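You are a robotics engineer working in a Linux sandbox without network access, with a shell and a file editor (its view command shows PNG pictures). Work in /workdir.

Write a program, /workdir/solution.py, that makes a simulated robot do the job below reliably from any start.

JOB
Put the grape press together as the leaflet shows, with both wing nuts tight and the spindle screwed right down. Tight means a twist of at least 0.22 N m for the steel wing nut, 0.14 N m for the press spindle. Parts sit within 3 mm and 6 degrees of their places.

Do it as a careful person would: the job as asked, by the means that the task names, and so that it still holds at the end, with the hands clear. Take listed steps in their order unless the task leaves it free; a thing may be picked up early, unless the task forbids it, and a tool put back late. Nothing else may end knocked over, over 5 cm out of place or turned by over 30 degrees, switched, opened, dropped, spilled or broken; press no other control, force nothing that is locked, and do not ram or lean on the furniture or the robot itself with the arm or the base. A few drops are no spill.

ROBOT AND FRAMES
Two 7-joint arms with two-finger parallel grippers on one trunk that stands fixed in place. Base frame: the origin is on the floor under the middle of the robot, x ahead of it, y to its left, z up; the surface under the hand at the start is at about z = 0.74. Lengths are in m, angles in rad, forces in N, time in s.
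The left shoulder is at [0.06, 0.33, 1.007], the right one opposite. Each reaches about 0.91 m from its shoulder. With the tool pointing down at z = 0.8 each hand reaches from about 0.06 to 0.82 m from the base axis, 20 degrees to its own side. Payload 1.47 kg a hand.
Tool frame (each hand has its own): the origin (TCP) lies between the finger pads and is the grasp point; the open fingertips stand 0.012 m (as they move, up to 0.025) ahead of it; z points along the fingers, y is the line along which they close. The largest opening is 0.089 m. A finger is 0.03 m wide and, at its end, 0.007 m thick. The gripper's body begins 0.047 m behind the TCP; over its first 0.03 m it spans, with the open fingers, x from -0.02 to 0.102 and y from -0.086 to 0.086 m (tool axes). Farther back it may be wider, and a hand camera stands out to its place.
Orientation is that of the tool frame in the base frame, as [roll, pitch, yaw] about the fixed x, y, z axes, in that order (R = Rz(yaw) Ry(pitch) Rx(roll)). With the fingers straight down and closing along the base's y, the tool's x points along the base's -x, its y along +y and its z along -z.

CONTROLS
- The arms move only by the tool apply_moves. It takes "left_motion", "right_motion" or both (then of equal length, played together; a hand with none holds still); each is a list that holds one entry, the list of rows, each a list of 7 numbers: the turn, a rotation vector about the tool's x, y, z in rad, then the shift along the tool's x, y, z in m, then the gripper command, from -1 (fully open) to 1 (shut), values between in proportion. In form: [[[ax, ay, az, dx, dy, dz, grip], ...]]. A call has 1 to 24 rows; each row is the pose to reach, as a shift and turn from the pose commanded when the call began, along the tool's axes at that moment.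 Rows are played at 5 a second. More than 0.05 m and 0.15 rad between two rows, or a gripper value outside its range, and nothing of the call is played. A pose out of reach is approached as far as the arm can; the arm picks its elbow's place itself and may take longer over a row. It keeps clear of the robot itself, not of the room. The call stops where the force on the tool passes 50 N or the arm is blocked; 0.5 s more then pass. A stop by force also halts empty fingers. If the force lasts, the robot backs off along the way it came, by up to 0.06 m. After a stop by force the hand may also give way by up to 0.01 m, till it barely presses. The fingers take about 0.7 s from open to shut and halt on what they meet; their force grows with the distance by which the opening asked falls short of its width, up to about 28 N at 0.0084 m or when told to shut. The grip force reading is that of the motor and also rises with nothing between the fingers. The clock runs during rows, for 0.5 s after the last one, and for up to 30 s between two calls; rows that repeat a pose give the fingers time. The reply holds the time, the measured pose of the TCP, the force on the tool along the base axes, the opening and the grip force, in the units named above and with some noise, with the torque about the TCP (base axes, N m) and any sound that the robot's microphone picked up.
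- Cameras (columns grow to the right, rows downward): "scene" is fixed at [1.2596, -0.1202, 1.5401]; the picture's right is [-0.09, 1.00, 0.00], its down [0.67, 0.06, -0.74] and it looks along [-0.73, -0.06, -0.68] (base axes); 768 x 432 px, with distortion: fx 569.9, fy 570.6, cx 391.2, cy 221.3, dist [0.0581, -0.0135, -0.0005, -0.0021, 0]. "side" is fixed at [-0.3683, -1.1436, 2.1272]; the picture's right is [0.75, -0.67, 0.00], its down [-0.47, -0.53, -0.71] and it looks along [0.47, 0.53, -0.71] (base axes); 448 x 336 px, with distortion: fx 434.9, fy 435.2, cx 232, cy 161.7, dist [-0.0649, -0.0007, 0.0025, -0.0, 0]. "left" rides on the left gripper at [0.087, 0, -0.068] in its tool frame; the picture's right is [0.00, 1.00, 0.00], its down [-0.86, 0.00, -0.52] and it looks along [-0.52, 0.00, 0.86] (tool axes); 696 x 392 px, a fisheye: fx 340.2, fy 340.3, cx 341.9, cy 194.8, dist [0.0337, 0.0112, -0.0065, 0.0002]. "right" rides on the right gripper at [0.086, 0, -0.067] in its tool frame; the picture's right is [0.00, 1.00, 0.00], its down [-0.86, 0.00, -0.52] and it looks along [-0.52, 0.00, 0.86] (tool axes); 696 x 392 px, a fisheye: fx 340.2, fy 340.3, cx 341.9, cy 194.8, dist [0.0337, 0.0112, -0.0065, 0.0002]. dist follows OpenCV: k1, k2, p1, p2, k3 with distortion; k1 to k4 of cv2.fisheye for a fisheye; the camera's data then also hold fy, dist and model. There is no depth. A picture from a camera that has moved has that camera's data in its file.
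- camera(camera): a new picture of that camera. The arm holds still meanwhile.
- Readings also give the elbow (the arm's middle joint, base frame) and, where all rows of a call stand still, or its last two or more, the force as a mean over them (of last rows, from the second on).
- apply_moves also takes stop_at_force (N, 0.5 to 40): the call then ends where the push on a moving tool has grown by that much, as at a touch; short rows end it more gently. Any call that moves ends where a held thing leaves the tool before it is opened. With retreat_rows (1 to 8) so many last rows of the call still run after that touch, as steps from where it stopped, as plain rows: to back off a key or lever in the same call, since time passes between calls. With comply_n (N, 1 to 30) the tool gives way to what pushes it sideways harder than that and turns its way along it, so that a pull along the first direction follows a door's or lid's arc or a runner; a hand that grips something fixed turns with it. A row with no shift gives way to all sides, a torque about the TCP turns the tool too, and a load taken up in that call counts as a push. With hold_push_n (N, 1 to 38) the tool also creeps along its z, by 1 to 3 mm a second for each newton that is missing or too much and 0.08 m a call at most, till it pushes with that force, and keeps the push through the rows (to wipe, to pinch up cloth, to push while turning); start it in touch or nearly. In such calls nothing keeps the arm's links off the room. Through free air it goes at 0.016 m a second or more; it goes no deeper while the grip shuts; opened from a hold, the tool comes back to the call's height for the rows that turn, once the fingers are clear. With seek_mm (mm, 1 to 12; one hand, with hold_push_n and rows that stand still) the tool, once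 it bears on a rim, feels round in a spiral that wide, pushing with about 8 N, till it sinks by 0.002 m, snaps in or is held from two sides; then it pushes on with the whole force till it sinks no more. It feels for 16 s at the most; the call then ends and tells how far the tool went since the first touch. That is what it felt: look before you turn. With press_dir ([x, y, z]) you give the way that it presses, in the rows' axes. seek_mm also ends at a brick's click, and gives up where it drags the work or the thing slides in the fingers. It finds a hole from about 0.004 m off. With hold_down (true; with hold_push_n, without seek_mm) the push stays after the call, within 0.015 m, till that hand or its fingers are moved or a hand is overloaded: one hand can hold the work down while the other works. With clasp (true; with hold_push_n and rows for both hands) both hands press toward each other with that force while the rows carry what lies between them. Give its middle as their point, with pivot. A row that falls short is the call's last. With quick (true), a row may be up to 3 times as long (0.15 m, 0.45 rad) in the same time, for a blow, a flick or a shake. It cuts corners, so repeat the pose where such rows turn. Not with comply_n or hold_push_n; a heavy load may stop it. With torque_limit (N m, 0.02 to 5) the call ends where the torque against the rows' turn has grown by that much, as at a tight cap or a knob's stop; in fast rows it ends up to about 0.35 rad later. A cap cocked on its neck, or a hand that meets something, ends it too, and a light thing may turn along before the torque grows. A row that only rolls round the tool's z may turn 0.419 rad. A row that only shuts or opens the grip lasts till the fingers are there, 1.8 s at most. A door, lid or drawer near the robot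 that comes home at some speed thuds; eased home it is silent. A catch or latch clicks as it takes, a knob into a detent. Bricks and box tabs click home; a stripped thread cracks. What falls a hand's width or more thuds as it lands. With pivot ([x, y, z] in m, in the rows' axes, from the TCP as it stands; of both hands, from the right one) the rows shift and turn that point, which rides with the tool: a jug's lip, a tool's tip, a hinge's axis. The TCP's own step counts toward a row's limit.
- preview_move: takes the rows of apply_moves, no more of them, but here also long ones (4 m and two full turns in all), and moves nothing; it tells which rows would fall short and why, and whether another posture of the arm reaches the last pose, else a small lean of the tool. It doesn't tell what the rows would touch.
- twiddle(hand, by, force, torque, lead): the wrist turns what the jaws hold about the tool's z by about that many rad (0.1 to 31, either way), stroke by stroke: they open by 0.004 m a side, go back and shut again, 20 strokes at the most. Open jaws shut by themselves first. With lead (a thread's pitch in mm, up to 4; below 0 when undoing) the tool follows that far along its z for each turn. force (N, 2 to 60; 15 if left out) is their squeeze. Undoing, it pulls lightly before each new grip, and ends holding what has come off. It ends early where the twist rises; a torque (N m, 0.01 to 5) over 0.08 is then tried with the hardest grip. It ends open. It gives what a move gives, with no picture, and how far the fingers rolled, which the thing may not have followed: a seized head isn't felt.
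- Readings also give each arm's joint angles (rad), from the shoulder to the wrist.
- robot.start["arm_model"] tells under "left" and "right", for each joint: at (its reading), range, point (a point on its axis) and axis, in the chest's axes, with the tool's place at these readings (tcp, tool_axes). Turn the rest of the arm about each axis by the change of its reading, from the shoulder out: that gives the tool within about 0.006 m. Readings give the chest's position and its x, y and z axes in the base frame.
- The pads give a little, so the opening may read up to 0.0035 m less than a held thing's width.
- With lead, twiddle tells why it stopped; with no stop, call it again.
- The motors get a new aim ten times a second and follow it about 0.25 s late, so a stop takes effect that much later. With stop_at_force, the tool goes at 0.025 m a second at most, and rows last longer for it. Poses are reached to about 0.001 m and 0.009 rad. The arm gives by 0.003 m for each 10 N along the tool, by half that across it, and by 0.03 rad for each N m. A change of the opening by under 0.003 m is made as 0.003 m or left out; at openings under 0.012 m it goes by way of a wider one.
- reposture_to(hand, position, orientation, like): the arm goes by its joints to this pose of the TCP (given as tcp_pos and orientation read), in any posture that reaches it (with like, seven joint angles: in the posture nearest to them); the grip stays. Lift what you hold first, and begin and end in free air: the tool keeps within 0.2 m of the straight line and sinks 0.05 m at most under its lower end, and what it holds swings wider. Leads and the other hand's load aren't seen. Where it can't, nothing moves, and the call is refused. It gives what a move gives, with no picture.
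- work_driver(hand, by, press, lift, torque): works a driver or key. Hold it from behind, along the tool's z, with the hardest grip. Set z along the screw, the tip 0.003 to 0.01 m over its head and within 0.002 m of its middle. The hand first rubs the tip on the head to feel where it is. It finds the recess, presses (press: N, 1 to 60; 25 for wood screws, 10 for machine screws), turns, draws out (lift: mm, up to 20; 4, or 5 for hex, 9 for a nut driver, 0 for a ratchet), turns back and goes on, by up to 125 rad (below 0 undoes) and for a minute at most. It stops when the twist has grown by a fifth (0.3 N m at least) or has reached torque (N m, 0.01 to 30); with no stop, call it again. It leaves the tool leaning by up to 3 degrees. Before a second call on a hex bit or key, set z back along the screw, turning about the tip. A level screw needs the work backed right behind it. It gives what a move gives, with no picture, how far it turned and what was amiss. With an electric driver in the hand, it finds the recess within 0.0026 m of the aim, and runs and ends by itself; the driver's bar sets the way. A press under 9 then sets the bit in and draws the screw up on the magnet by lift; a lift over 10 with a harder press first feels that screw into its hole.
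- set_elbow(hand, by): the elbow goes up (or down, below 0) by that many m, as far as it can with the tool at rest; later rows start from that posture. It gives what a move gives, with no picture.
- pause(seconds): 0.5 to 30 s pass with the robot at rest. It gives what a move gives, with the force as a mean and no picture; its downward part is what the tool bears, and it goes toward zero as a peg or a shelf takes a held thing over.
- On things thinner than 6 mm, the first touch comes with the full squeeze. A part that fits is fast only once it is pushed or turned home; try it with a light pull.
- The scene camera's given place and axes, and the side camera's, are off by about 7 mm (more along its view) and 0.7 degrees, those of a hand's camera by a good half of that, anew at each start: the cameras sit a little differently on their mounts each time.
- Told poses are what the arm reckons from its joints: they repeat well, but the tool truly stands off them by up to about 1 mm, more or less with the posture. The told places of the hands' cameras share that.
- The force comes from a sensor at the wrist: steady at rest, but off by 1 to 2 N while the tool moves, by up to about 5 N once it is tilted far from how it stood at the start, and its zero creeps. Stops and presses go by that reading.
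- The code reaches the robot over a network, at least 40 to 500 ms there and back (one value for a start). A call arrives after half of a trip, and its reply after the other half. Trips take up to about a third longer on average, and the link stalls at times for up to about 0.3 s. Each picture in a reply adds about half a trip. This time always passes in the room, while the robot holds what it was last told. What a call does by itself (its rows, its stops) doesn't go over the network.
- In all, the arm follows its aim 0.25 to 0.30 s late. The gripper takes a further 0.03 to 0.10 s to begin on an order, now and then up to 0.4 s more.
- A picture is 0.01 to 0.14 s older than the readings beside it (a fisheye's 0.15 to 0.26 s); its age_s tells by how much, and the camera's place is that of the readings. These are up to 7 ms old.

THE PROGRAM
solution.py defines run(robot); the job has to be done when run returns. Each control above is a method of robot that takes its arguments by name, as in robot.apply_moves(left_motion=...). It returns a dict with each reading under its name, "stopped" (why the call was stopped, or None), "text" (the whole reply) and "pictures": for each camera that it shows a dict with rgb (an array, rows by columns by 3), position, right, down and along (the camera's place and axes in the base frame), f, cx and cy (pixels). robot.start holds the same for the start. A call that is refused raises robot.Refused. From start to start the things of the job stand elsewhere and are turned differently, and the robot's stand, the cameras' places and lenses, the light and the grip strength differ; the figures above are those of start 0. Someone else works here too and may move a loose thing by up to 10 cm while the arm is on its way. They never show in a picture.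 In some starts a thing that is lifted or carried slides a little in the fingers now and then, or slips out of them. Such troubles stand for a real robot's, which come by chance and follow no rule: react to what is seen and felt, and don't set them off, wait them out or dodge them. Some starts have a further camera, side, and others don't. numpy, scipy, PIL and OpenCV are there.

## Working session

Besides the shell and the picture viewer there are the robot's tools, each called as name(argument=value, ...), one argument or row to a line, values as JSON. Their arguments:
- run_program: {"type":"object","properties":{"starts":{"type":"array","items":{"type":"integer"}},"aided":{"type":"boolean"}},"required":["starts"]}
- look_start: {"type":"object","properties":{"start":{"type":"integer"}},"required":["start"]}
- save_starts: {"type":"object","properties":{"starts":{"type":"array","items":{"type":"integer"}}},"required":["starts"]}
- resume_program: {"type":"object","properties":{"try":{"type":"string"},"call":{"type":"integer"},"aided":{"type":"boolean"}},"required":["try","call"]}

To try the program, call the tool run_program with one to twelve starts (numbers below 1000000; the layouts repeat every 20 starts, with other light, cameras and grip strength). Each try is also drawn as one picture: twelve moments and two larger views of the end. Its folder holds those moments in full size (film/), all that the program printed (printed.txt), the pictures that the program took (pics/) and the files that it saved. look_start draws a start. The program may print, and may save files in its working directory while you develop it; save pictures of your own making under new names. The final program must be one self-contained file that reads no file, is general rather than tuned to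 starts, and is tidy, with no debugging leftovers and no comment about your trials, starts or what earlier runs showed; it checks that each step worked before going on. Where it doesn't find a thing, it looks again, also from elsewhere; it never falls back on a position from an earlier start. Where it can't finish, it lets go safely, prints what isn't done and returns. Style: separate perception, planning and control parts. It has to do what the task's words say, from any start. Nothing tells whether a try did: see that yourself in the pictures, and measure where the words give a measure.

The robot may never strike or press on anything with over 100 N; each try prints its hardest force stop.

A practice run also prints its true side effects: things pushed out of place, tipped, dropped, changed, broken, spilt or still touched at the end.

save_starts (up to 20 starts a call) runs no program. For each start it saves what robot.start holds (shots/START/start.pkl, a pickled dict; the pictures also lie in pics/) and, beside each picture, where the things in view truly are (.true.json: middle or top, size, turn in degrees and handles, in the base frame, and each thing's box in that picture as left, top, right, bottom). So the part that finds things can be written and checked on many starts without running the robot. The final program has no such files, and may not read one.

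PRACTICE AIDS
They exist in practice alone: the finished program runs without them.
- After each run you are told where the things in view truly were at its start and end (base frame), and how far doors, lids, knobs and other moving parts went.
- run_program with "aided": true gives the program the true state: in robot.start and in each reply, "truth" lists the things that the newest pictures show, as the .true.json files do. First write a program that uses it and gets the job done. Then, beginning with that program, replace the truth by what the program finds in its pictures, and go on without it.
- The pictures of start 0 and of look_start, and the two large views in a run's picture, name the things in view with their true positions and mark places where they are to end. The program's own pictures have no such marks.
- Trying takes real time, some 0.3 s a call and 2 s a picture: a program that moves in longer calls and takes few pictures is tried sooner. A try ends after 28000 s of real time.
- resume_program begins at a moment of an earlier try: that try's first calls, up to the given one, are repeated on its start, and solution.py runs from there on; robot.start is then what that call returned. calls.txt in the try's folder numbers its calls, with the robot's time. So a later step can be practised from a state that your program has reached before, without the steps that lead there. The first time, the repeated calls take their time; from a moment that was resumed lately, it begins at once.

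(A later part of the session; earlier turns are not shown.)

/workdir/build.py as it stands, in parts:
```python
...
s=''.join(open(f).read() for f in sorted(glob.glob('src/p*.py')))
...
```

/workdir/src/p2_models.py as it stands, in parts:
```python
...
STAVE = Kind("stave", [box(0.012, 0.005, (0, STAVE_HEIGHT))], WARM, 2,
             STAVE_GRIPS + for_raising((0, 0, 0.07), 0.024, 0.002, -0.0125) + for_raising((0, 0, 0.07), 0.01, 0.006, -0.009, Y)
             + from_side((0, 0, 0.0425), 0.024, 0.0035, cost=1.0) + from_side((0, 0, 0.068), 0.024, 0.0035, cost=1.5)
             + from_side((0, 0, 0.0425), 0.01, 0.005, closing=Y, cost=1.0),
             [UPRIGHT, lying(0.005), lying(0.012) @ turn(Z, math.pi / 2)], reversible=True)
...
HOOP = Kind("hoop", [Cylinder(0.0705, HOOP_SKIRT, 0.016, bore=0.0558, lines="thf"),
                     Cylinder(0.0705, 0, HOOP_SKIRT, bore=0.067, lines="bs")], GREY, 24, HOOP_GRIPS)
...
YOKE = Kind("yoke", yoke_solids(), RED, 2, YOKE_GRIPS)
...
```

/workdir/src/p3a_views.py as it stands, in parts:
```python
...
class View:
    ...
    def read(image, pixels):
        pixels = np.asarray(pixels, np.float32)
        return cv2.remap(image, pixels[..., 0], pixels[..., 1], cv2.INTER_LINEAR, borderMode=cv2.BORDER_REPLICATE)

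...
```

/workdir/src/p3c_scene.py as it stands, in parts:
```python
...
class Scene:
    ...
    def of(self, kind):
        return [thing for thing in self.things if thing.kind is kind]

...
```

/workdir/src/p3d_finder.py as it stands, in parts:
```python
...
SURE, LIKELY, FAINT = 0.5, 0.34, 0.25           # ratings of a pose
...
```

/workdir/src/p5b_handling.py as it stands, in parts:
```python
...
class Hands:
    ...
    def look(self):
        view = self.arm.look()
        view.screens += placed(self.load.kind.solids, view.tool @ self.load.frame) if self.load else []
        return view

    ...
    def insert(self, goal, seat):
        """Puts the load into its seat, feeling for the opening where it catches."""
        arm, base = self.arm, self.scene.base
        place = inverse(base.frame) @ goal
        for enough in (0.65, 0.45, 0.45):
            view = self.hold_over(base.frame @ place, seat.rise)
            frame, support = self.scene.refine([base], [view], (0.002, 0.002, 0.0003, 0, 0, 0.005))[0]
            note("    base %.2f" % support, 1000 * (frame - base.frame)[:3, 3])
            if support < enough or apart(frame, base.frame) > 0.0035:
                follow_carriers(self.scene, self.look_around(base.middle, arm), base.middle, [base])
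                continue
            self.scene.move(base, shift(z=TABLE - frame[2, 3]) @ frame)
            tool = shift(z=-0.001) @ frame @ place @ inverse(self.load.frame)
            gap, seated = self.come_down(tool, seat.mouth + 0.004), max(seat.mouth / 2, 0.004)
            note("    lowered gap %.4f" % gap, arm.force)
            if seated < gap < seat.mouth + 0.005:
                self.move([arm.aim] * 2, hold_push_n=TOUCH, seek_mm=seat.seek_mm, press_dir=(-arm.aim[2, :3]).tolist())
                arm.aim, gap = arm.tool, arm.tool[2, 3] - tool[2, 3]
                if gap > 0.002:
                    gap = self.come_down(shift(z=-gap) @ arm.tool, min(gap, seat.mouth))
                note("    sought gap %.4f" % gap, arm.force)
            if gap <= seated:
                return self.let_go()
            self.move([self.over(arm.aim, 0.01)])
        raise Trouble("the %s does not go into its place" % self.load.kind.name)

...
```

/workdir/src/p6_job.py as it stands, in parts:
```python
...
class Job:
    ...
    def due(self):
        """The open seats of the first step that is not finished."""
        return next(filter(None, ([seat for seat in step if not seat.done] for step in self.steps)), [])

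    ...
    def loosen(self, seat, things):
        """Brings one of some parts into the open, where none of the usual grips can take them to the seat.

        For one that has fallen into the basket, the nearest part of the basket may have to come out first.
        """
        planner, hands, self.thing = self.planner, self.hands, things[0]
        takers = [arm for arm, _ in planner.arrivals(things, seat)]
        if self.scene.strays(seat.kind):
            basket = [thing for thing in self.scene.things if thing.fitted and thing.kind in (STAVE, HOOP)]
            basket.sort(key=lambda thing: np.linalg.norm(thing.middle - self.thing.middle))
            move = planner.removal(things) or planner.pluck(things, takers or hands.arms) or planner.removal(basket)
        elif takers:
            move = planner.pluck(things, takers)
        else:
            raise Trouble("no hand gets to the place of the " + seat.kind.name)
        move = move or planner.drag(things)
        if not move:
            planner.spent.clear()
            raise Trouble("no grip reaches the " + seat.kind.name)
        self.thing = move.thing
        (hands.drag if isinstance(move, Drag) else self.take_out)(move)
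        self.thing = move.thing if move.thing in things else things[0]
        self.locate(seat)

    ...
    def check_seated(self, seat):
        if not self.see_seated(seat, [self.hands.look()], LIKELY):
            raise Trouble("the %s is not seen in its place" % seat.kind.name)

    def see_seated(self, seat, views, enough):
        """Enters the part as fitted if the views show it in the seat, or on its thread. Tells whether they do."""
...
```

```bash
cd /workdir; cp -r src /tmp/src_033; python3 - <<'E'
import re
p='src/p6_job.py'; s=open(p).read()
a='''        For one that has fallen into the basket, the nearest part of the basket may have to come out first.
'''
b='''        For one that has fallen into the basket, the nearest stave may have to come out first.
'''
assert a in s; s=s.replace(a,b)
a='''            basket = [thing for thing in self.scene.things if thing.fitted and thing.kind in (STAVE, HOOP)]
'''
b='''            basket = [thing for thing in self.scene.of(STAVE) if thing.fitted and self.due()[0].kind is STAVE]
'''
assert a in s; s=s.replace(a,b)
a='''        if not self.see_seated(seat, [self.hands.look()], LIKELY):
'''
b='''        if not self.see_seated(seat, [self.hands.look()], SURE if seat.kind is YOKE else LIKELY):
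'''
assert a in s; s=s.replace(a,b)
open(p,'w').write(s)
p='src/p5b_handling.py'; s=open(p).read()
a='max(seat.mouth / 2, 0.004)'
assert a in s; s=s.replace(a,'np.clip(seat.mouth / 2, 0.004, 0.012)')
open(p,'w').write(s)
E
cat src/p3c_scene.py; grep -n "def removal" -A28 src/p4b_planner.py
```

```text
# ======================================================================================================================
# Perception: what is where
# ======================================================================================================================

class Thing:
    """A thing of some kind, and its pose. A fitted one is in the press."""

    def __init__(self, kind, frame):
        self.kind, self.frame = kind, frame
        self.fitted, self.seen_close = False, False

    @property
    def middle(self):
        return carry(self.frame, self.kind.middle)


class Scene:
    """The things on the table, as far as they are known."""

    def __init__(self, things=()):
        self.things = list(things)
        self.ground = np.zeros((0, 2), np.float32)

    def without(self, *things):
        return Scene(thing for thing in self.things if thing not in things)

    def of(self, kind):
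        return [thing for thing in self.things if thing.kind is kind]

    def loose(self, kind):
        return [thing for thing in self.of(kind) if not thing.fitted]

    def in_press(self, thing):
        return apart(pose(thing.middle), self.base.frame) < FOOT_RADIUS

    def strays(self, kind):
        return [thing for thing in self.loose(kind) if self.in_press(thing)]

    @property
    def base(self):
        return self.of(BASE)[0]

    def riders(self, carrier):
        """What goes along when a thing is moved: the base's fitted parts, or the staves in a rack's slots."""
        if carrier.kind is RACK:
            slots = np.array([carry(carrier.frame @ slot, STAVE.middle) for slot in SLOTS])
            return [stave for stave in self.loose(STAVE) if np.linalg.norm(slots - stave.middle, axis=1).min() < 0.008]
        return [thing for thing in self.things if thing.fitted and carrier.kind is BASE]

    def move(self, carrier, frame):
        for rider in self.riders(carrier):
            rider.frame = frame @ inverse(carrier.frame) @ rider.frame
        carrier.frame = frame

    def note_ground(self):
        """The table reaches at least as far as the things that stand on it."""
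        points = np.concatenate([carry(thing.frame, thing.kind.skin[::20]) for thing in self.things])
        self.ground = cv2.convexHull(points[points[:, 2] < TABLE + 0.02, :2].astype(np.float32))

    def on_ground(self, point, margin):
        return cv2.pointPolygonTest(self.ground, (float(point[0]), float(point[1])), True) > margin

    def overlap(self, kind, frame, without=None):
        """How deep a thing in this pose would stand in the table or a known thing, and what share of it would be in such things."""
        points, middle = carry(frame, few(kind.skin, 300)), carry(frame, kind.middle)
        depths, deepest = np.full(len(points), -1.0), -lowest_point(kind, frame)
        for thing in self.things:
            if thing is not without and np.linalg.norm(thing.middle - middle) < thing.kind.radius + kind.radius:
                own, other = carry(inverse(thing.frame), points), carry(inverse(frame) @ thing.frame, few(thing.kind.skin, 300))
                depths = np.max([depths] + [-solid.distance(own) for solid in thing.kind.solids], 0)
                deepest = max(deepest, *(-solid.distance(other).min() for solid in kind.solids))
        return max(deepest, depths.max()), np.mean(depths > 0.001)

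    def clashes(self, kind, frame, without=None):
        depth, share = self.overlap(kind, frame, without)
        return depth > 0.0055 or share > 0.2

    def bears(self, kind, frame):
        """Whether there is something right under a thing in this pose."""
        (depth, share), (lower_depth, lower_share) = (self.overlap(kind, shift(z=-drop) @ frame) for drop in (0, 0.006))
        return lower_depth > max(depth, 0) + 0.001 or lower_share > share + 0.02

    def screens(self, hidden, eyes):
        """The solids of the other things that may hide a thing from one of the eyes."""
        solids = []
        for thing in self.things:
            for eye in eyes if thing is not hidden else ():
                sight = hidden.middle - eye
                share = np.clip((thing.middle - eye) @ sight / (sight @ sight), 0, 1)
                if np.linalg.norm(thing.middle - eye - share * sight) < thing.kind.radius + hidden.kind.radius:
                    solids += placed(thing.kind.solids, thing.frame)
                    break
        return solids

    def refine(self, things, views, doubt, reaches=(4, 3, 2, 1.5, 1), mounts=()):
        """For each thing: its pose as the views show it, and the share of its outline that they bear out.

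        doubt tells how far it may be off, along and about level and upright axes.
        """
        levels, eyes = [pose(thing.middle) for thing in things], [view.eye for view in views]
        bodies = [Body(placed(thing.kind.solids, inverse(level) @ thing.frame), level, doubt, screens=self.screens(thing, eyes))
                  for thing, level in zip(things, levels)]
        fit(list(itertools.product(bodies, views)), reaches, mounts)
        return [(body.frame @ inverse(level) @ thing.frame, body.support) for thing, level, body in zip(things, levels, bodies)]
227:    def removal(self, things):
228-        """A move that takes the first of the things that has a usual grip free, and puts it on the table; or None."""
229-        for thing in self.uncovered(things):
230-            for (arm, grip), (cost, like) in sorted(self.takes(thing).items(), key=lambda entry: entry[0][1].cost + entry[1][0]):
231-                goal = self.parking_spot(arm, thing.kind, grip)
232-                if goal is not None:
233-                    return Move(thing, arm, grip, like, goal, False, cost)
234-        return None
235-
236-    def lead_back(self, kind, stations, obstacles, onward, holds, wanted):
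237-        """Adds to onward the wanted holds that can put the thing down where one of the given holds can take it up."""
238-        ways = []
239-        for frame in stations:
240-            costs = [cost + hold[1].cost + onward[hold][0] for hold, (cost, _) in self.options(kind, frame, obstacles, holds).items()]
241-            if costs:
242-                ways.append((REGRIP_COST + min(costs), frame))
243-        added = set()
244-        for rest, frame in sorted(ways, key=lambda way: way[0]):
245-            hopeful = [hold for hold in wanted if rest + 0.5 < onward.get(hold, (math.inf,))[0]]
246-            for hold, (cost, like) in self.options(kind, frame, obstacles, hopeful, True).items():
247-                if cost + rest < onward.get(hold, (math.inf,))[0]:
248-                    onward[hold] = cost + rest, frame @ like, False
249-                    added.add(hold)
250-        return [hold for hold in wanted if hold in added]
251-
252-    @staticmethod
253-    def pinches(thing):
254-        """Grips on whatever part of a thing is uppermost, however it lies. Their cost is that of their slant and their lever."""
255-        kind, down = thing.kind, -thing.frame[2, :3]
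```

```bash
cd /workdir; python3 - <<'E'
p='src/p6_job.py'; s=open(p).read()
a=' if thing.fitted and self.due()[0].kind is STAVE]'
assert a in s; s=s.replace(a,' if thing.fitted]')
open(p,'w').write(s)
E
grep -n "def uncovered" -A10 src/p4b_planner.py; python3 build.py dev; timeout 500 python3 dry.py 5 2>&1 | tail -8; python3 build.py; wc -l solution.py; python3 -m pyflakes solution.py 2>&1 | head; grep -n "note(\|snapshot\|Logged\|STATE\|restore\|open(" solution.py; tail -15 solution.py
```

```text
161:    def uncovered(self, things):
162-        """Those of the things that can be lifted straight up."""
163-        return [thing for thing in things
164-                if not any(self.scene.clashes(thing.kind, shift(z=rise) @ thing.frame, thing) for rise in (0.012, 0.024, 0.036))]
165-
166-    def takes(self, thing):
167-        """The options for taking up a thing, without those at which the hand would land on the thing itself."""
168-        options = self.options(thing.kind, thing.frame, self.obstacles(thing), itertools.product(self.arms, thing.kind.grips))
169-        itself = Obstacles([thing])
170-        return {(arm, grip): (cost, like) for (arm, grip), (cost, like) in options.items()
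171-                if itself.room(thing.frame @ like @ grip.tool, grip.boxes, 0.002) > -0.002}
2411 lines
The wing nut is tightened to 0.34 N m.
The wing nut is tightened to 0.34 N m.
The spindle is tightened to 0.22 N m.
The press is put together.
sim 769.699999999999 cpu 65.55862855911255
2323 lines
2323 solution.py
python3.13: No module named pyflakes
1765:        self.note(start)
1768:    def note(self, reply):
1790:            self.note(self.robot.apply_moves(**{self.side + "_motion": [rows]}, **options))
1804:        self.note(self.robot.reposture_to(hand=self.side, position=[float(value) for value in goal[:3, 3]], like=joints.tolist(),
            except self.troubles as trouble:
                print("Trouble:", trouble)
        left = [seat.kind.name for seat in itertools.chain(*self.steps) if not seat.done]
        print("Not done: " + ", ".join("%d x %s" % (left.count(name), name) for name in dict.fromkeys(left)) if left
              else "The press is put together.")


def run(robot):
    job = Job(robot)
    try:
        job.survey()
        job.assemble()
    except job.troubles as trouble:
        print("Giving up:", trouble)
    job.finish()
```

```bash
cd /workdir; grep -n "#" solution.py | grep -v "# ====" | cut -c1-170; grep -n -i "trial\|start [0-9]\|earlier\|debug\|todo\|truth" solution.py; python3 - <<'E'
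import ast,sys
src=open('solution.py').read(); t=ast.parse(src)
names=[n.name for n in ast.walk(t) if isinstance(n,(ast.FunctionDef,ast.ClassDef))]
import re
for n in set(names):
    if len(re.findall(r'\b'+n+r'\b',src))<2 and not n.startswith('__'): print('unused',n)
for n in t.body:
    if isinstance(n,ast.Assign):
        for x in ast.walk(n.targets[0]):
            if isinstance(x,ast.Name) and len(re.findall(r'\b'+x.id+r'\b',src))<2: print('unused const',x.id)
print(max(len(l) for l in src.splitlines()))
E
cat src/p5a_arm.py
```

```text
16:# Geometry: poses and simple solids
247:# Models: the hand, and the things of the job (in metres; each thing stands on z = 0 of its own frame)
254:GAP = 0.0045                # between a pad and a thing, while the hand comes and goes
568:# Perception: pictures, and the fitting of models to their edges
710:# Perception: searching the pictures for a thing
713:BINS = 8                    # edges are sorted by their direction
714:UNKNOWN = 0.3               # what a point counts for that a picture cannot tell about
883:# Perception: what is where
988:RESTING = (0.005, 0.005, 0, 0, 0, 0.1)          # how a pose may be off: shifts and turns about level and upright axes
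990:HELD = (0.0003, 0.00002, 0.0005, 0.001, 0.008, 0.01)        # the same between the pads, in the tool's axes
991:SURE, LIKELY, FAINT = 0.5, 0.34, 0.25           # ratings of a pose
992:LOW = 0.03                                      # a thing that leans on another mostly reaches down this far
1103:# Perception: the whole table, the cameras' mounts, and things that have moved
1265:# Planning: what the arms reach
1358:# Planning: grips, places to put things down, and ways that keep clear
1361:HOVER = 0.05                # how far the hand stands over a grip before it goes down
1748:# Control: moving an arm
1825:# Control: looking, taking, carrying, setting down and screwing
1828:TOUCH = 5.0                 # the force at which a guarded move stops
1829:CLEAR = 0.028               # how far the hand rises to come clear of a grip
1830:STROKE_END = 1.25           # the wrist's roll at which a screwing stroke ends
1831:ALOFT = TABLE + 0.34        # the tool's height at which the arm may go by its joints
2120:# The job
2123:ATTEMPTS = 30               # moves and recoveries that one part may take
1156:        trial = Scene([Thing(BASE, frame)])
1157:        calibrate(trial, views)
1158:        if finder.rate(BASE, trial.base.frame) > LIKELY:
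1159:            scene.things += trial.things
140


# ======================================================================================================================
# Control: moving an arm
# ======================================================================================================================

class Trouble(Exception):
    """A step did not go as planned."""


class Arm:
    """One arm with its hand and camera. aim is the commanded pose of the tool, tool the measured one."""

    def __init__(self, robot, side):
        start = robot.start
        self.robot, self.side = robot, side
        self.kinematics = Kinematics(start["arm_model"][side], pose(start["chest position"], np.array(start["chest axes"]).T))
        self.mount = Mount()
        self.asked_opening = FULL_OPENING
        self.bias, self.pairs = np.zeros(3), []
        self.note(start)
        self.aim = self.tool

    def note(self, reply):
        side = self.side
        self.reading = pose(reply[side + "_tcp_pos"], Rotation.from_euler("xyz", reply[side + "_orientation"]).as_matrix())
        self.tool = pose(self.bias) @ self.reading
        self.joints = np.array(reply[side + "_joint angles"], float)
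        self.roll = self.kinematics.roll(self.joints)
        self.opening = float(reply[side + "_width"])
        self.force = np.array(reply.get(side + "_mean force", reply[side + "_wrist_force"]), float)
        self.torque = np.array(reply[side + "_ft_torque"], float)
        self.stopped = reply["stopped"]
        self.short = any(key.startswith(side + " hand out of reach") for key in reply)

    def play(self, poses, **options):
        """Runs the tool through the poses. Tells whether it got to the end."""
        poses, grip = list(poses), np.clip(1 - 2 * self.asked_opening / FULL_OPENING, -1, 1)
        while poses:
            rows, back = [], inverse(self.aim)
            for step in (back @ entry for entry in poses[:24]):
                rotation = rotation_vector(step)
                if rows and np.linalg.norm(rotation) > 2.9:
                    break
                rows.append([float(value) for value in (*rotation, *step[:3, 3], grip)])
            self.note(self.robot.apply_moves(**{self.side + "_motion": [rows]}, **options))
            if self.stopped or self.short:
                self.aim = self.tool
                return False
            self.aim, poses = poses[len(rows) - 1], poses[len(rows):]
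        return True

    def set_opening(self, opening):
        self.asked_opening = opening
        self.play([self.aim] * 2)

    def reposture(self, goal):
        """Goes to the pose by the joints, into the posture with the elbow up."""
        joints = self.kinematics.solve(goal)
        self.note(self.robot.reposture_to(hand=self.side, position=[float(value) for value in goal[:3, 3]], like=joints.tolist(),
                                          orientation=Rotation.from_matrix(goal[:3, :3]).as_euler("xyz").tolist()))
        self.aim = self.tool

    def look(self):
        """Takes a picture. The camera's place is the finest reading of the tool's pose, so aim is set by it."""
        picture = self.robot.camera(camera=self.side)["pictures"][self.side]
        told = told_place(picture)
        self.pairs.append((self.reading, told))
        self.aim = self.tool = told @ inverse(self.camera_on_tool())
        return View(picture, self.mount, self.tool, placed(finger_screens(self.opening), self.tool))

    def camera_on_tool(self):
        """The camera's told place in the tool's frame, set apart from the steady bias of the tool's readings."""
        slopes = np.concatenate([np.c_[tool[:3, :3], np.eye(3)] for tool, _ in self.pairs] + [np.eye(6)[3:] * 0.5])
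        offsets = np.concatenate([(camera - tool)[:3, 3] for tool, camera in self.pairs] + [np.zeros(3)])
        place, self.bias = np.linalg.lstsq(slopes, offsets, rcond=None)[0].reshape(2, 3)
        return pose(place, Rotation.from_matrix([tool[:3, :3].T @ camera[:3, :3] for tool, camera in self.pairs]).mean().as_matrix())
```

```bash
cd /workdir; sed -i 's/\btrial\b/draft/g' src/p3d_finder.py; python3 build.py; sed -n 1150,1162p solution.py; python3 -c "import ast;ast.parse(open('solution.py').read())"; cp solution.py /workdir/final_v1.py; md5sum solution.py
```

```text
2323 lines
    finder = Finder(scene, views)
    for frame in finder.propose(BASE, WORKPLACE, 0.006, BASE.resting_turns(0.08), 3):
        frame = align_mounts(finder.clues, frame)
        spout = level_grid(around(-0.108 * X, 0.008), 0.004, 0.03)[0]
        frame = max((frame, frame @ turn(Z, math.pi)),
                    key=lambda side: sum(entry.sample(carry(side, spout), 1)[:, BINS + RED].mean() for entry in finder.clues))
        draft = Scene([Thing(BASE, frame)])
        calibrate(draft, views)
        if finder.rate(BASE, draft.base.frame) > LIKELY:
            scene.things += draft.things
            return True
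    return False

297bc9c943505bcbc79d0c37be5a8e86  solution.py
```

run_program(
  starts=[200,201,202,203,204,205],
  aided=false,
)

```text
start 200: the program ran to its end; ended at 1447 s after 656 calls; force stops 0; side effects: none; picture: runs/034_start200/film.png
truly, at the start (base frame, m): oak stave middle [0.385, 0.109, 0.796], turned -86.0 degrees; oak stave middle [0.389, 0.061, 0.796], turned -86.0 degrees; oak stave middle [0.392, 0.013, 0.796], turned -86.0 degrees; oak stave middle [0.445, 0.113, 0.796], turned -86.0 degrees; oak stave middle [0.449, 0.065, 0.796], turned -86.0 degrees; oak stave middle [0.452, 0.018, 0.796], turned -86.0 degrees; oak stave middle [0.495, -0.383, 0.796], turned -103.0 degrees; oak stave middle [0.484, -0.429, 0.796], turned -103.0 degrees; oak stave middle [0.473, -0.476, 0.796], turned -103.0 degrees; oak stave middle [0.554, -0.397, 0.796], turned -103.0 degrees; oak stave middle [0.543, -0.443, 0.796], turned -103.0 degrees; oak stave middle [0.531, -0.49, 0.796], turned -103.0 degrees; pressing plate middle [0.593, 0.241, 0.773], turned 109.0 degrees; basket hoop middle [0.618, 0.059, 0.748], turned -89.0 degrees; press yoke middle [0.391, -0.185, 0.751], turned -91.0 degrees; brass collar middle [0.767, -0.475, 0.755], turned -53.0 degrees
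truly, at the end (base frame, m): oak stave middle [0.631, -0.185, 0.812], turned 105.0 degrees; oak stave middle [0.631, -0.215, 0.812], turned -104.0 degrees; oak stave middle [0.616, -0.24, 0.812], turned -135.0 degrees; oak stave middle [0.616, -0.159, 0.812], turned 135.0 degrees; oak stave middle [0.59, -0.144, 0.812], turned 165.0 degrees; oak stave middle [0.59, -0.256, 0.812], turned -165.0 degrees; oak stave middle [0.56, -0.256, 0.812], turned 165.0 degrees; oak stave middle [0.534, -0.241, 0.812], turned 135.0 degrees; oak stave middle [0.534, -0.159, 0.812], turned 45.0 degrees; oak stave middle [0.519, -0.215, 0.812], turned 105.0 degrees; oak stave middle [0.519, -0.185, 0.812], turned -105.0 degrees; oak stave middle [0.56, -0.144, 0.812], turned 15.0 degrees; pressing plate middle [0.574, -0.199, 0.803], turned 36.0 degrees; basket hoop middle [0.576, -0.2, 0.849], turned -68.0 degrees; press yoke middle [0.574, -0.2, 0.891], turned -90.0 degrees; brass collar middle [0.576, -0.306, 0.865], turned -30.0 degrees
The wing nut is tightened to 0.42 N m.
Trouble: the wing nut slipped out of the fingers
The wing nut is tightened to 0.34 N m.
The spindle is tightened to 0.21 N m.
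The press is put together.

start 201: the program ran to its end; ended at 1388 s after 640 calls; force stops 0; side effects: none; picture: runs/034_start201/film.png
truly, at the start (base frame, m): oak stave middle [0.551, 0.211, 0.796], turned -89.0 degrees; oak stave middle [0.552, 0.163, 0.796], turned -89.0 degrees; oak stave middle [0.553, 0.115, 0.796], turned -89.0 degrees; oak stave middle [0.611, 0.212, 0.796], turned -89.0 degrees; oak stave middle [0.612, 0.164, 0.796], turned -89.0 degrees; oak stave middle [0.613, 0.116, 0.796], turned -89.0 degrees; oak stave middle [0.542, -0.339, 0.796], turned -88.0 degrees; oak stave middle [0.544, -0.387, 0.796], turned -88.0 degrees; oak stave middle [0.545, -0.435, 0.796], turned -88.0 degrees; oak stave middle [0.602, -0.337, 0.796], turned -88.0 degrees; oak stave middle [0.603, -0.384, 0.796], turned -88.0 degrees; oak stave middle [0.605, -0.432, 0.796], turned -88.0 degrees; pressing plate middle [0.706, 0.339, 0.773], turned 159.0 degrees; basket hoop middle [0.728, 0.133, 0.748], turned 96.0 degrees; press yoke middle [0.474, -0.021, 0.751], turned 85.0 degrees; brass collar middle [0.817, -0.309, 0.755], turned 26.0 degrees
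truly, at the end (base frame, m): oak stave middle [0.66, -0.156, 0.812], turned 165.0 degrees; oak stave middle [0.716, -0.058, 0.812], turned 135.0 degrees; oak stave middle [0.731, -0.115, 0.812], turned -105.0 degrees; oak stave middle [0.619, -0.115, 0.812], turned -75.0 degrees; oak stave middle [0.634, -0.141, 0.812], turned -44.0 degrees; oak stave middle [0.619, -0.085, 0.812], turned 75.0 degrees; oak stave middle [0.69, -0.156, 0.812], turned 15.0 degrees; oak stave middle [0.69, -0.044, 0.812], turned -14.0 degrees; oak stave middle [0.731, -0.085, 0.812], turned -74.0 degrees; oak stave middle [0.634, -0.059, 0.812], turned 45.0 degrees; oak stave middle [0.716, -0.141, 0.812], turned 45.0 degrees; pressing plate middle [0.674, -0.1, 0.803], turned 122.0 degrees; basket hoop middle [0.674, -0.1, 0.849], turned 22.0 degrees; press yoke middle [0.675, -0.101, 0.891], turned 90.0 degrees; brass collar middle [0.676, -0.206, 0.865], turned 33.0 degrees; brass collar middle [0.674, 0.006, 0.865], turned -180.0 degrees
The wing nut is tightened to 0.36 N m.
The wing nut is tightened to 0.41 N m.
The spindle is tightened to 0.22 N m.
The press is put together.

start 202: the program ran to its end; ended at 1440 s after 664 calls; force stops 0; side effects: none; picture: runs/034_start202/film.png
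truly, at the start (base frame, m): oak stave middle [0.488, 0.067, 0.796], turned -90.0 degrees; oak stave middle [0.488, 0.019, 0.796], turned -90.0 degrees; oak stave middle [0.488, -0.029, 0.796], turned -90.0 degrees; oak stave middle [0.548, 0.066, 0.796], turned -90.0 degrees; oak stave middle [0.548, 0.018, 0.796], turned -90.0 degrees; oak stave middle [0.548, -0.03, 0.796], turned -90.0 degrees; oak stave middle [0.465, -0.423, 0.796], turned -87.0 degrees; oak stave middle [0.468, -0.471, 0.796], turned -87.0 degrees; oak stave middle [0.471, -0.519, 0.796], turned -87.0 degrees; oak stave middle [0.525, -0.42, 0.796], turned -87.0 degrees; oak stave middle [0.528, -0.468, 0.796], turned -87.0 degrees; oak stave middle [0.53, -0.515, 0.796], turned -87.0 degrees; pressing plate middle [0.532, 0.209, 0.773], turned 55.0 degrees; basket hoop middle [0.692, 0.051, 0.748], turned -87.0 degrees; press yoke middle [0.456, -0.235, 0.751], turned -87.0 degrees; brass collar middle [0.6, -0.352, 0.755], turned -141.0 degrees
truly, at the end (base frame, m): oak stave middle [0.681, -0.185, 0.812], turned 106.0 degrees; oak stave middle [0.681, -0.215, 0.812], turned -105.0 degrees; oak stave middle [0.64, -0.144, 0.812], turned 165.0 degrees; oak stave middle [0.666, -0.159, 0.812], turned 135.0 degrees; oak stave middle [0.666, -0.241, 0.812], turned -135.0 degrees; oak stave middle [0.64, -0.256, 0.812], turned -165.0 degrees; oak stave middle [0.569, -0.185, 0.812], turned 75.0 degrees; oak stave middle [0.584, -0.159, 0.812], turned 45.0 degrees; oak stave middle [0.61, -0.144, 0.812], turned 15.0 degrees; oak stave middle [0.569, -0.215, 0.812], turned -76.0 degrees; oak stave middle [0.584, -0.241, 0.812], turned -45.0 degrees; oak stave middle [0.61, -0.256,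 0.812], turned -15.0 degrees; pressing plate middle [0.625, -0.2, 0.803], turned 21.0 degrees; basket hoop middle [0.625, -0.2, 0.849], turned -24.0 degrees; press yoke middle [0.625, -0.201, 0.891], turned -90.0 degrees; brass collar middle [0.626, -0.306, 0.865], turned -14.0 degrees
The wing nut is tightened to 0.34 N m.
The wing nut is tightened to 0.33 N m.
Trouble: the spindle is not seen in its place
The spindle is tightened to 0.22 N m.
The press is put together.

start 203: the program ran to its end; ended at 1541 s after 688 calls; force stops 0; side effects: none; picture: runs/034_start203/film.png
truly, at the start (base frame, m): oak stave middle [0.417, 0.081, 0.796], turned -90.0 degrees; oak stave middle [0.417, 0.033, 0.796], turned -90.0 degrees; oak stave middle [0.417, -0.015, 0.796], turned -90.0 degrees; oak stave middle [0.477, 0.081, 0.796], turned -90.0 degrees; oak stave middle [0.477, 0.033, 0.796], turned -90.0 degrees; oak stave middle [0.477, -0.015, 0.796], turned -90.0 degrees; oak stave middle [0.393, -0.439, 0.796], turned -89.0 degrees; oak stave middle [0.394, -0.487, 0.796], turned -89.0 degrees; oak stave middle [0.395, -0.535, 0.796], turned -89.0 degrees; oak stave middle [0.453, -0.437, 0.796], turned -89.0 degrees; oak stave middle [0.454, -0.485, 0.796], turned -89.0 degrees; oak stave middle [0.455, -0.533, 0.796], turned -89.0 degrees; pressing plate middle [0.501, 0.22, 0.773], turned 14.0 degrees; basket hoop middle [0.661, 0.138, 0.748], turned -98.0 degrees; press yoke middle [0.367, -0.197, 0.751], turned 91.0 degrees; brass collar middle [0.333, -0.502, 0.755], turned 121.0 degrees
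truly, at the end (base frame, m): oak stave middle [0.582, -0.185, 0.812], turned 105.0 degrees; oak stave middle [0.567, -0.159, 0.812], turned 134.0 degrees; oak stave middle [0.541, -0.144, 0.812], turned 165.0 degrees; oak stave middle [0.582, -0.215, 0.812], turned -105.0 degrees; oak stave middle [0.566, -0.241, 0.812], turned -135.0 degrees; oak stave middle [0.54, -0.256, 0.812], turned -165.0 degrees; oak stave middle [0.485, -0.241, 0.812], turned -44.0 degrees; oak stave middle [0.511, -0.256, 0.812], turned -15.0 degrees; oak stave middle [0.511, -0.143, 0.812], turned 15.0 degrees; oak stave middle [0.47, -0.215, 0.812], turned 105.0 degrees; oak stave middle [0.47, -0.185, 0.812], turned 76.0 degrees; oak stave middle [0.485, -0.159, 0.812], turned 45.0 degrees; pressing plate middle [0.526, -0.2, 0.803], turned -24.0 degrees; basket hoop middle [0.525, -0.2, 0.849], turned -171.0 degrees; press yoke middle [0.526, -0.2, 0.891], turned 90.0 degrees; brass collar middle [0.525, -0.306, 0.865], turned 151.0 degrees
The wing nut is tightened to 0.38 N m.
Trouble: the left arm did not get through
Trouble: the wing nut slipped out of the fingers
Trouble: the wing nut slipped out of the fingers
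The wing nut is tightened to 0.35 N m.
The spindle is tightened to 0.21 N m.
The press is put together.

start 204: the program ran to its end; ended at 1500 s after 644 calls; force stops 0; side effects: none; picture: runs/034_start204/film.png
truly, at the start (base frame, m): oak stave middle [0.606, 0.105, 0.796], turned -125.0 degrees; oak stave middle [0.579, 0.066, 0.796], turned -125.0 degrees; oak stave middle [0.551, 0.026, 0.796], turned -125.0 degrees; oak stave middle [0.655, 0.071, 0.796], turned -125.0 degrees; oak stave middle [0.628, 0.032, 0.796], turned -125.0 degrees; oak stave middle [0.601, -0.008, 0.796], turned -125.0 degrees; oak stave middle [0.496, -0.376, 0.796], turned -95.0 degrees; oak stave middle [0.492, -0.424, 0.796], turned -95.0 degrees; oak stave middle [0.487, -0.471, 0.796], turned -95.0 degrees; oak stave middle [0.556, -0.381, 0.796], turned -95.0 degrees; oak stave middle [0.552, -0.429, 0.796], turned -95.0 degrees; oak stave middle [0.547, -0.477, 0.796], turned -95.0 degrees; pressing plate middle [0.505, 0.258, 0.773], turned 30.0 degrees; basket hoop middle [0.817, 0.179, 0.748], turned -151.0 degrees; press yoke middle [0.469, -0.168, 0.751], turned -91.0 degrees; brass collar middle [0.433, -0.529, 0.755], turned -55.0 degrees
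truly, at the end (base frame, m): oak stave middle [0.609, -0.143, 0.812], turned -165.0 degrees; oak stave middle [0.681, -0.184, 0.812], turned 105.0 degrees; oak stave middle [0.68, -0.214, 0.812], turned -106.0 degrees; oak stave middle [0.609, -0.255, 0.812], turned 165.0 degrees; oak stave middle [0.665, -0.159, 0.812], turned 135.0 degrees; oak stave middle [0.665, -0.24, 0.812], turned -135.0 degrees; oak stave middle [0.568, -0.184, 0.812], turned 74.0 degrees; oak stave middle [0.583, -0.158, 0.812], turned 44.0 degrees; oak stave middle [0.64, -0.143, 0.812], turned -15.0 degrees; oak stave middle [0.568, -0.214, 0.812], turned -76.0 degrees; oak stave middle [0.583, -0.24, 0.812], turned -45.0 degrees; oak stave middle [0.639, -0.255, 0.812], turned 15.0 degrees; pressing plate middle [0.625, -0.199, 0.803], turned -6.0 degrees; basket hoop middle [0.625, -0.199, 0.849], turned -65.0 degrees; press yoke middle [0.624, -0.199, 0.891], turned -90.0 degrees; brass collar middle [0.624, -0.094, 0.865], turned -17.0 degrees
The wing nut is tightened to 0.37 N m.
The wing nut is tightened to 0.33 N m.
The spindle is tightened to 0.21 N m.
The press is put together.

start 205: the program ran to its end; ended at 1448 s after 671 calls; force stops 0; side effects: none; picture: runs/034_start205/film.png
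truly, at the start (base frame, m): oak stave middle [0.438, 0.226, 0.796], turned -90.0 degrees; oak stave middle [0.438, 0.178, 0.796], turned -90.0 degrees; oak stave middle [0.438, 0.13, 0.796], turned -90.0 degrees; oak stave middle [0.498, 0.226, 0.796], turned -90.0 degrees; oak stave middle [0.498, 0.178, 0.796], turned -90.0 degrees; oak stave middle [0.498, 0.13, 0.796], turned -90.0 degrees; oak stave middle [0.469, -0.286, 0.796], turned -86.0 degrees; oak stave middle [0.472, -0.334, 0.796], turned -86.0 degrees; oak stave middle [0.475, -0.382, 0.796], turned -86.0 degrees; oak stave middle [0.529, -0.283, 0.796], turned -86.0 degrees; oak stave middle [0.532, -0.331, 0.796], turned -86.0 degrees; oak stave middle [0.535, -0.378, 0.796], turned -86.0 degrees; pressing plate middle [0.856, 0.233, 0.773], turned -13.0 degrees; basket hoop middle [0.66, 0.207, 0.748], turned -92.0 degrees; press yoke middle [0.448, -0.082, 0.751], turned -97.0 degrees; brass collar middle [0.602, -0.321, 0.755], turned 47.0 degrees
truly, at the end (base frame, m): oak stave middle [0.681, -0.034, 0.812], turned -75.0 degrees; oak stave middle [0.666, -0.009, 0.812], turned 135.0 degrees; oak stave middle [0.681, -0.064, 0.812], turned -104.0 degrees; oak stave middle [0.61, 0.006, 0.812], turned -165.0 degrees; oak stave middle [0.64, 0.006, 0.812], turned 165.0 degrees; oak stave middle [0.666, -0.09, 0.812], turned -135.0 degrees; oak stave middle [0.61, -0.106, 0.812], turned -15.0 degrees; oak stave middle [0.569, -0.035, 0.812], turned 76.0 degrees; oak stave middle [0.64, -0.106, 0.812], turned 15.0 degrees; oak stave middle [0.569, -0.065, 0.812], turned -74.0 degrees; oak stave middle [0.584, -0.091, 0.812], turned -44.0 degrees; oak stave middle [0.583, -0.009, 0.812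], turned 45.0 degrees; pressing plate middle [0.625, -0.049, 0.803], turned -25.0 degrees; basket hoop middle [0.625, -0.05, 0.849], turned -123.0 degrees; press yoke middle [0.625, -0.05, 0.891], turned -90.0 degrees; brass collar middle [0.625, 0.056, 0.865], turned 84.0 degrees
The wing nut is tightened to 0.35 N m.
The wing nut is tightened to 0.35 N m.
The spindle is tightened to 0.20 N m.
The press is put together.
```

```bash
cd /workdir; ls runs/034_start200; ls runs/034_start200/pics | tail -5; ls runs/034_start200/film; grep -n -i "stopp\|out of reach\|blocked" runs/034_start203/calls.txt | cut -c1-220 | tail -20; tail -3 runs/034_start203/calls.txt | cut -c1-250
```

```text
calls.txt
film
film.png
pics
printed.txt
solution.py
637_right.png
639_right.json
639_right.png
707_right.json
707_right.png
00_0s.png
01_48s.png
02_79s.png
03_153s.png
04_251s.png
05_356s.png
06_457s.png
07_641s.png
08_882s.png
09_1147s.png
10_1272s.png
11_1447s.png
686 1536.7 s camera
687 1538.9 s apply_moves
688 1540.5 s reposture_to
```

View /workdir/runs/034_start203/film.png

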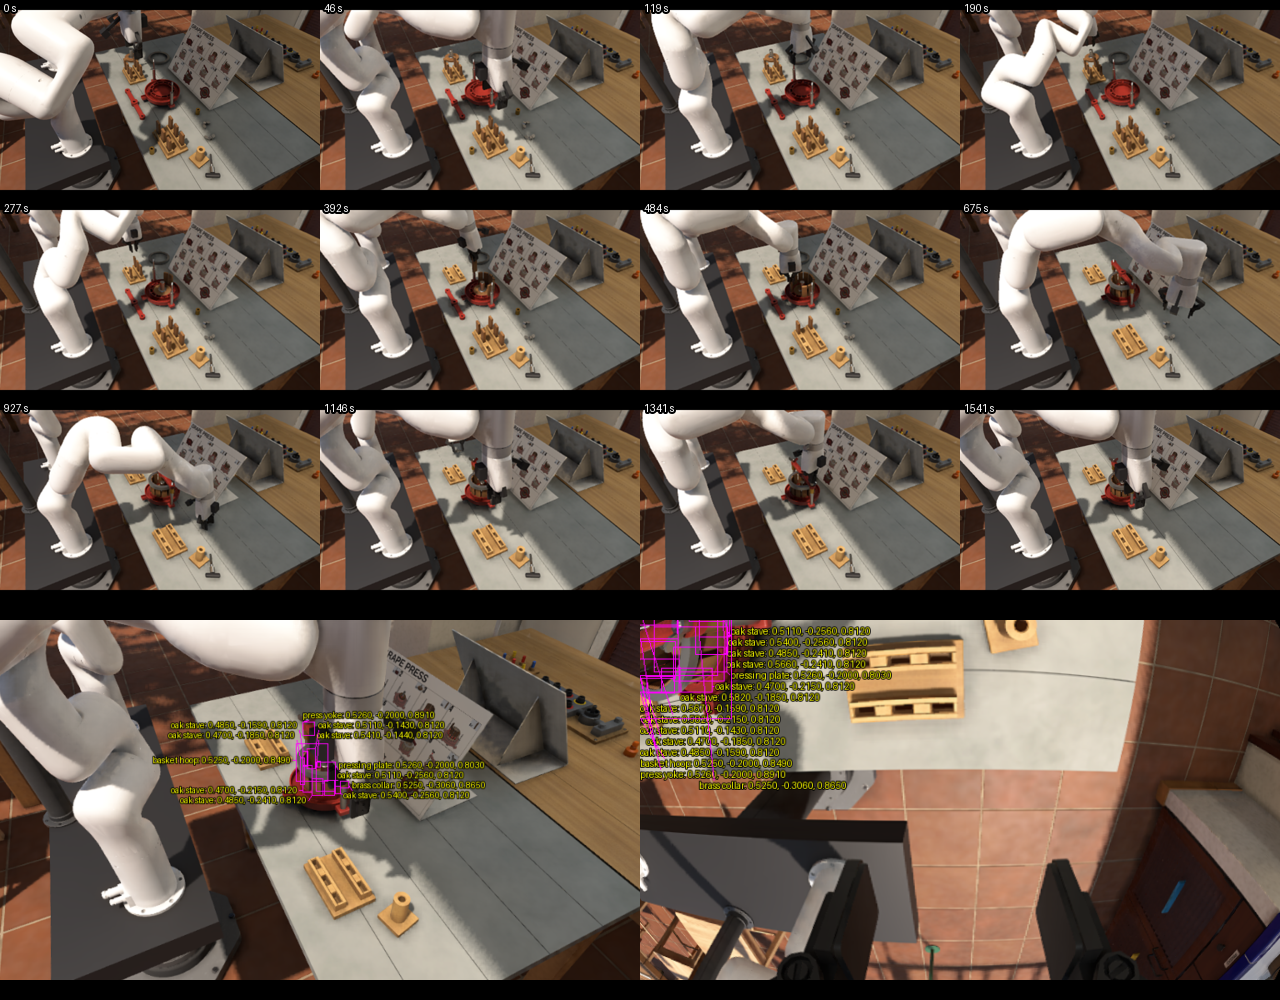

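```bash
cd /workdir; cat > lastpics.py <<'E'
import sys,glob,os
from PIL import Image, ImageDraw
runs=sorted(glob.glob('runs/%s_*'%sys.argv[1]))
W,H=696,392
sheet=Image.new('RGB',(W*2,H*((len(runs)+1)//2)))
for i,r in enumerate(runs):
    p=sorted(glob.glob(r+'/pics/*.png'),key=os.path.getmtime)
    p=sorted(p,key=lambda s:int(os.path.basename(s).split('_')[0]))[-1]
    im=Image.open(p).convert('RGB').resize((W,H)); ImageDraw.Draw(im).text((5,5),p,fill='yellow')
    sheet.paste(im,(i%2*W,i//2*H))
sheet.save('/tmp/last.png')
E
python3 lastpics.py 034; cat runs/034_start203/printed.txt; awk '{print $4}' runs/034_start203/calls.txt | sort | uniq -c; grep -n reposture runs/034_start203/calls.txt
```

```text
The wing nut is tightened to 0.38 N m.
Trouble: the left arm did not get through
Trouble: the wing nut slipped out of the fingers
Trouble: the wing nut slipped out of the fingers
The wing nut is tightened to 0.35 N m.
The spindle is tightened to 0.21 N m.
The press is put together.
    549 apply_moves
    121 camera
     18 reposture_to
1:1 3.2 s reposture_to
2:2 6.2 s reposture_to
20:20 40.6 s reposture_to
24:24 50.2 s reposture_to
51:51 137.6 s reposture_to
60:60 183.2 s reposture_to
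215:215 544.0 s reposture_to
228:228 574.4 s reposture_to
407:407 947.1 s reposture_to
411:411 962.4 s reposture_to
419:419 993.2 s reposture_to
429:429 1017.0 s reposture_to
437:437 1046.9 s reposture_to
450:450 1081.5 s reposture_to
460:460 1105.2 s reposture_to
478:478 1161.2 s reposture_to
619:619 1424.9 s reposture_to
688:688 1540.5 s reposture_to
```

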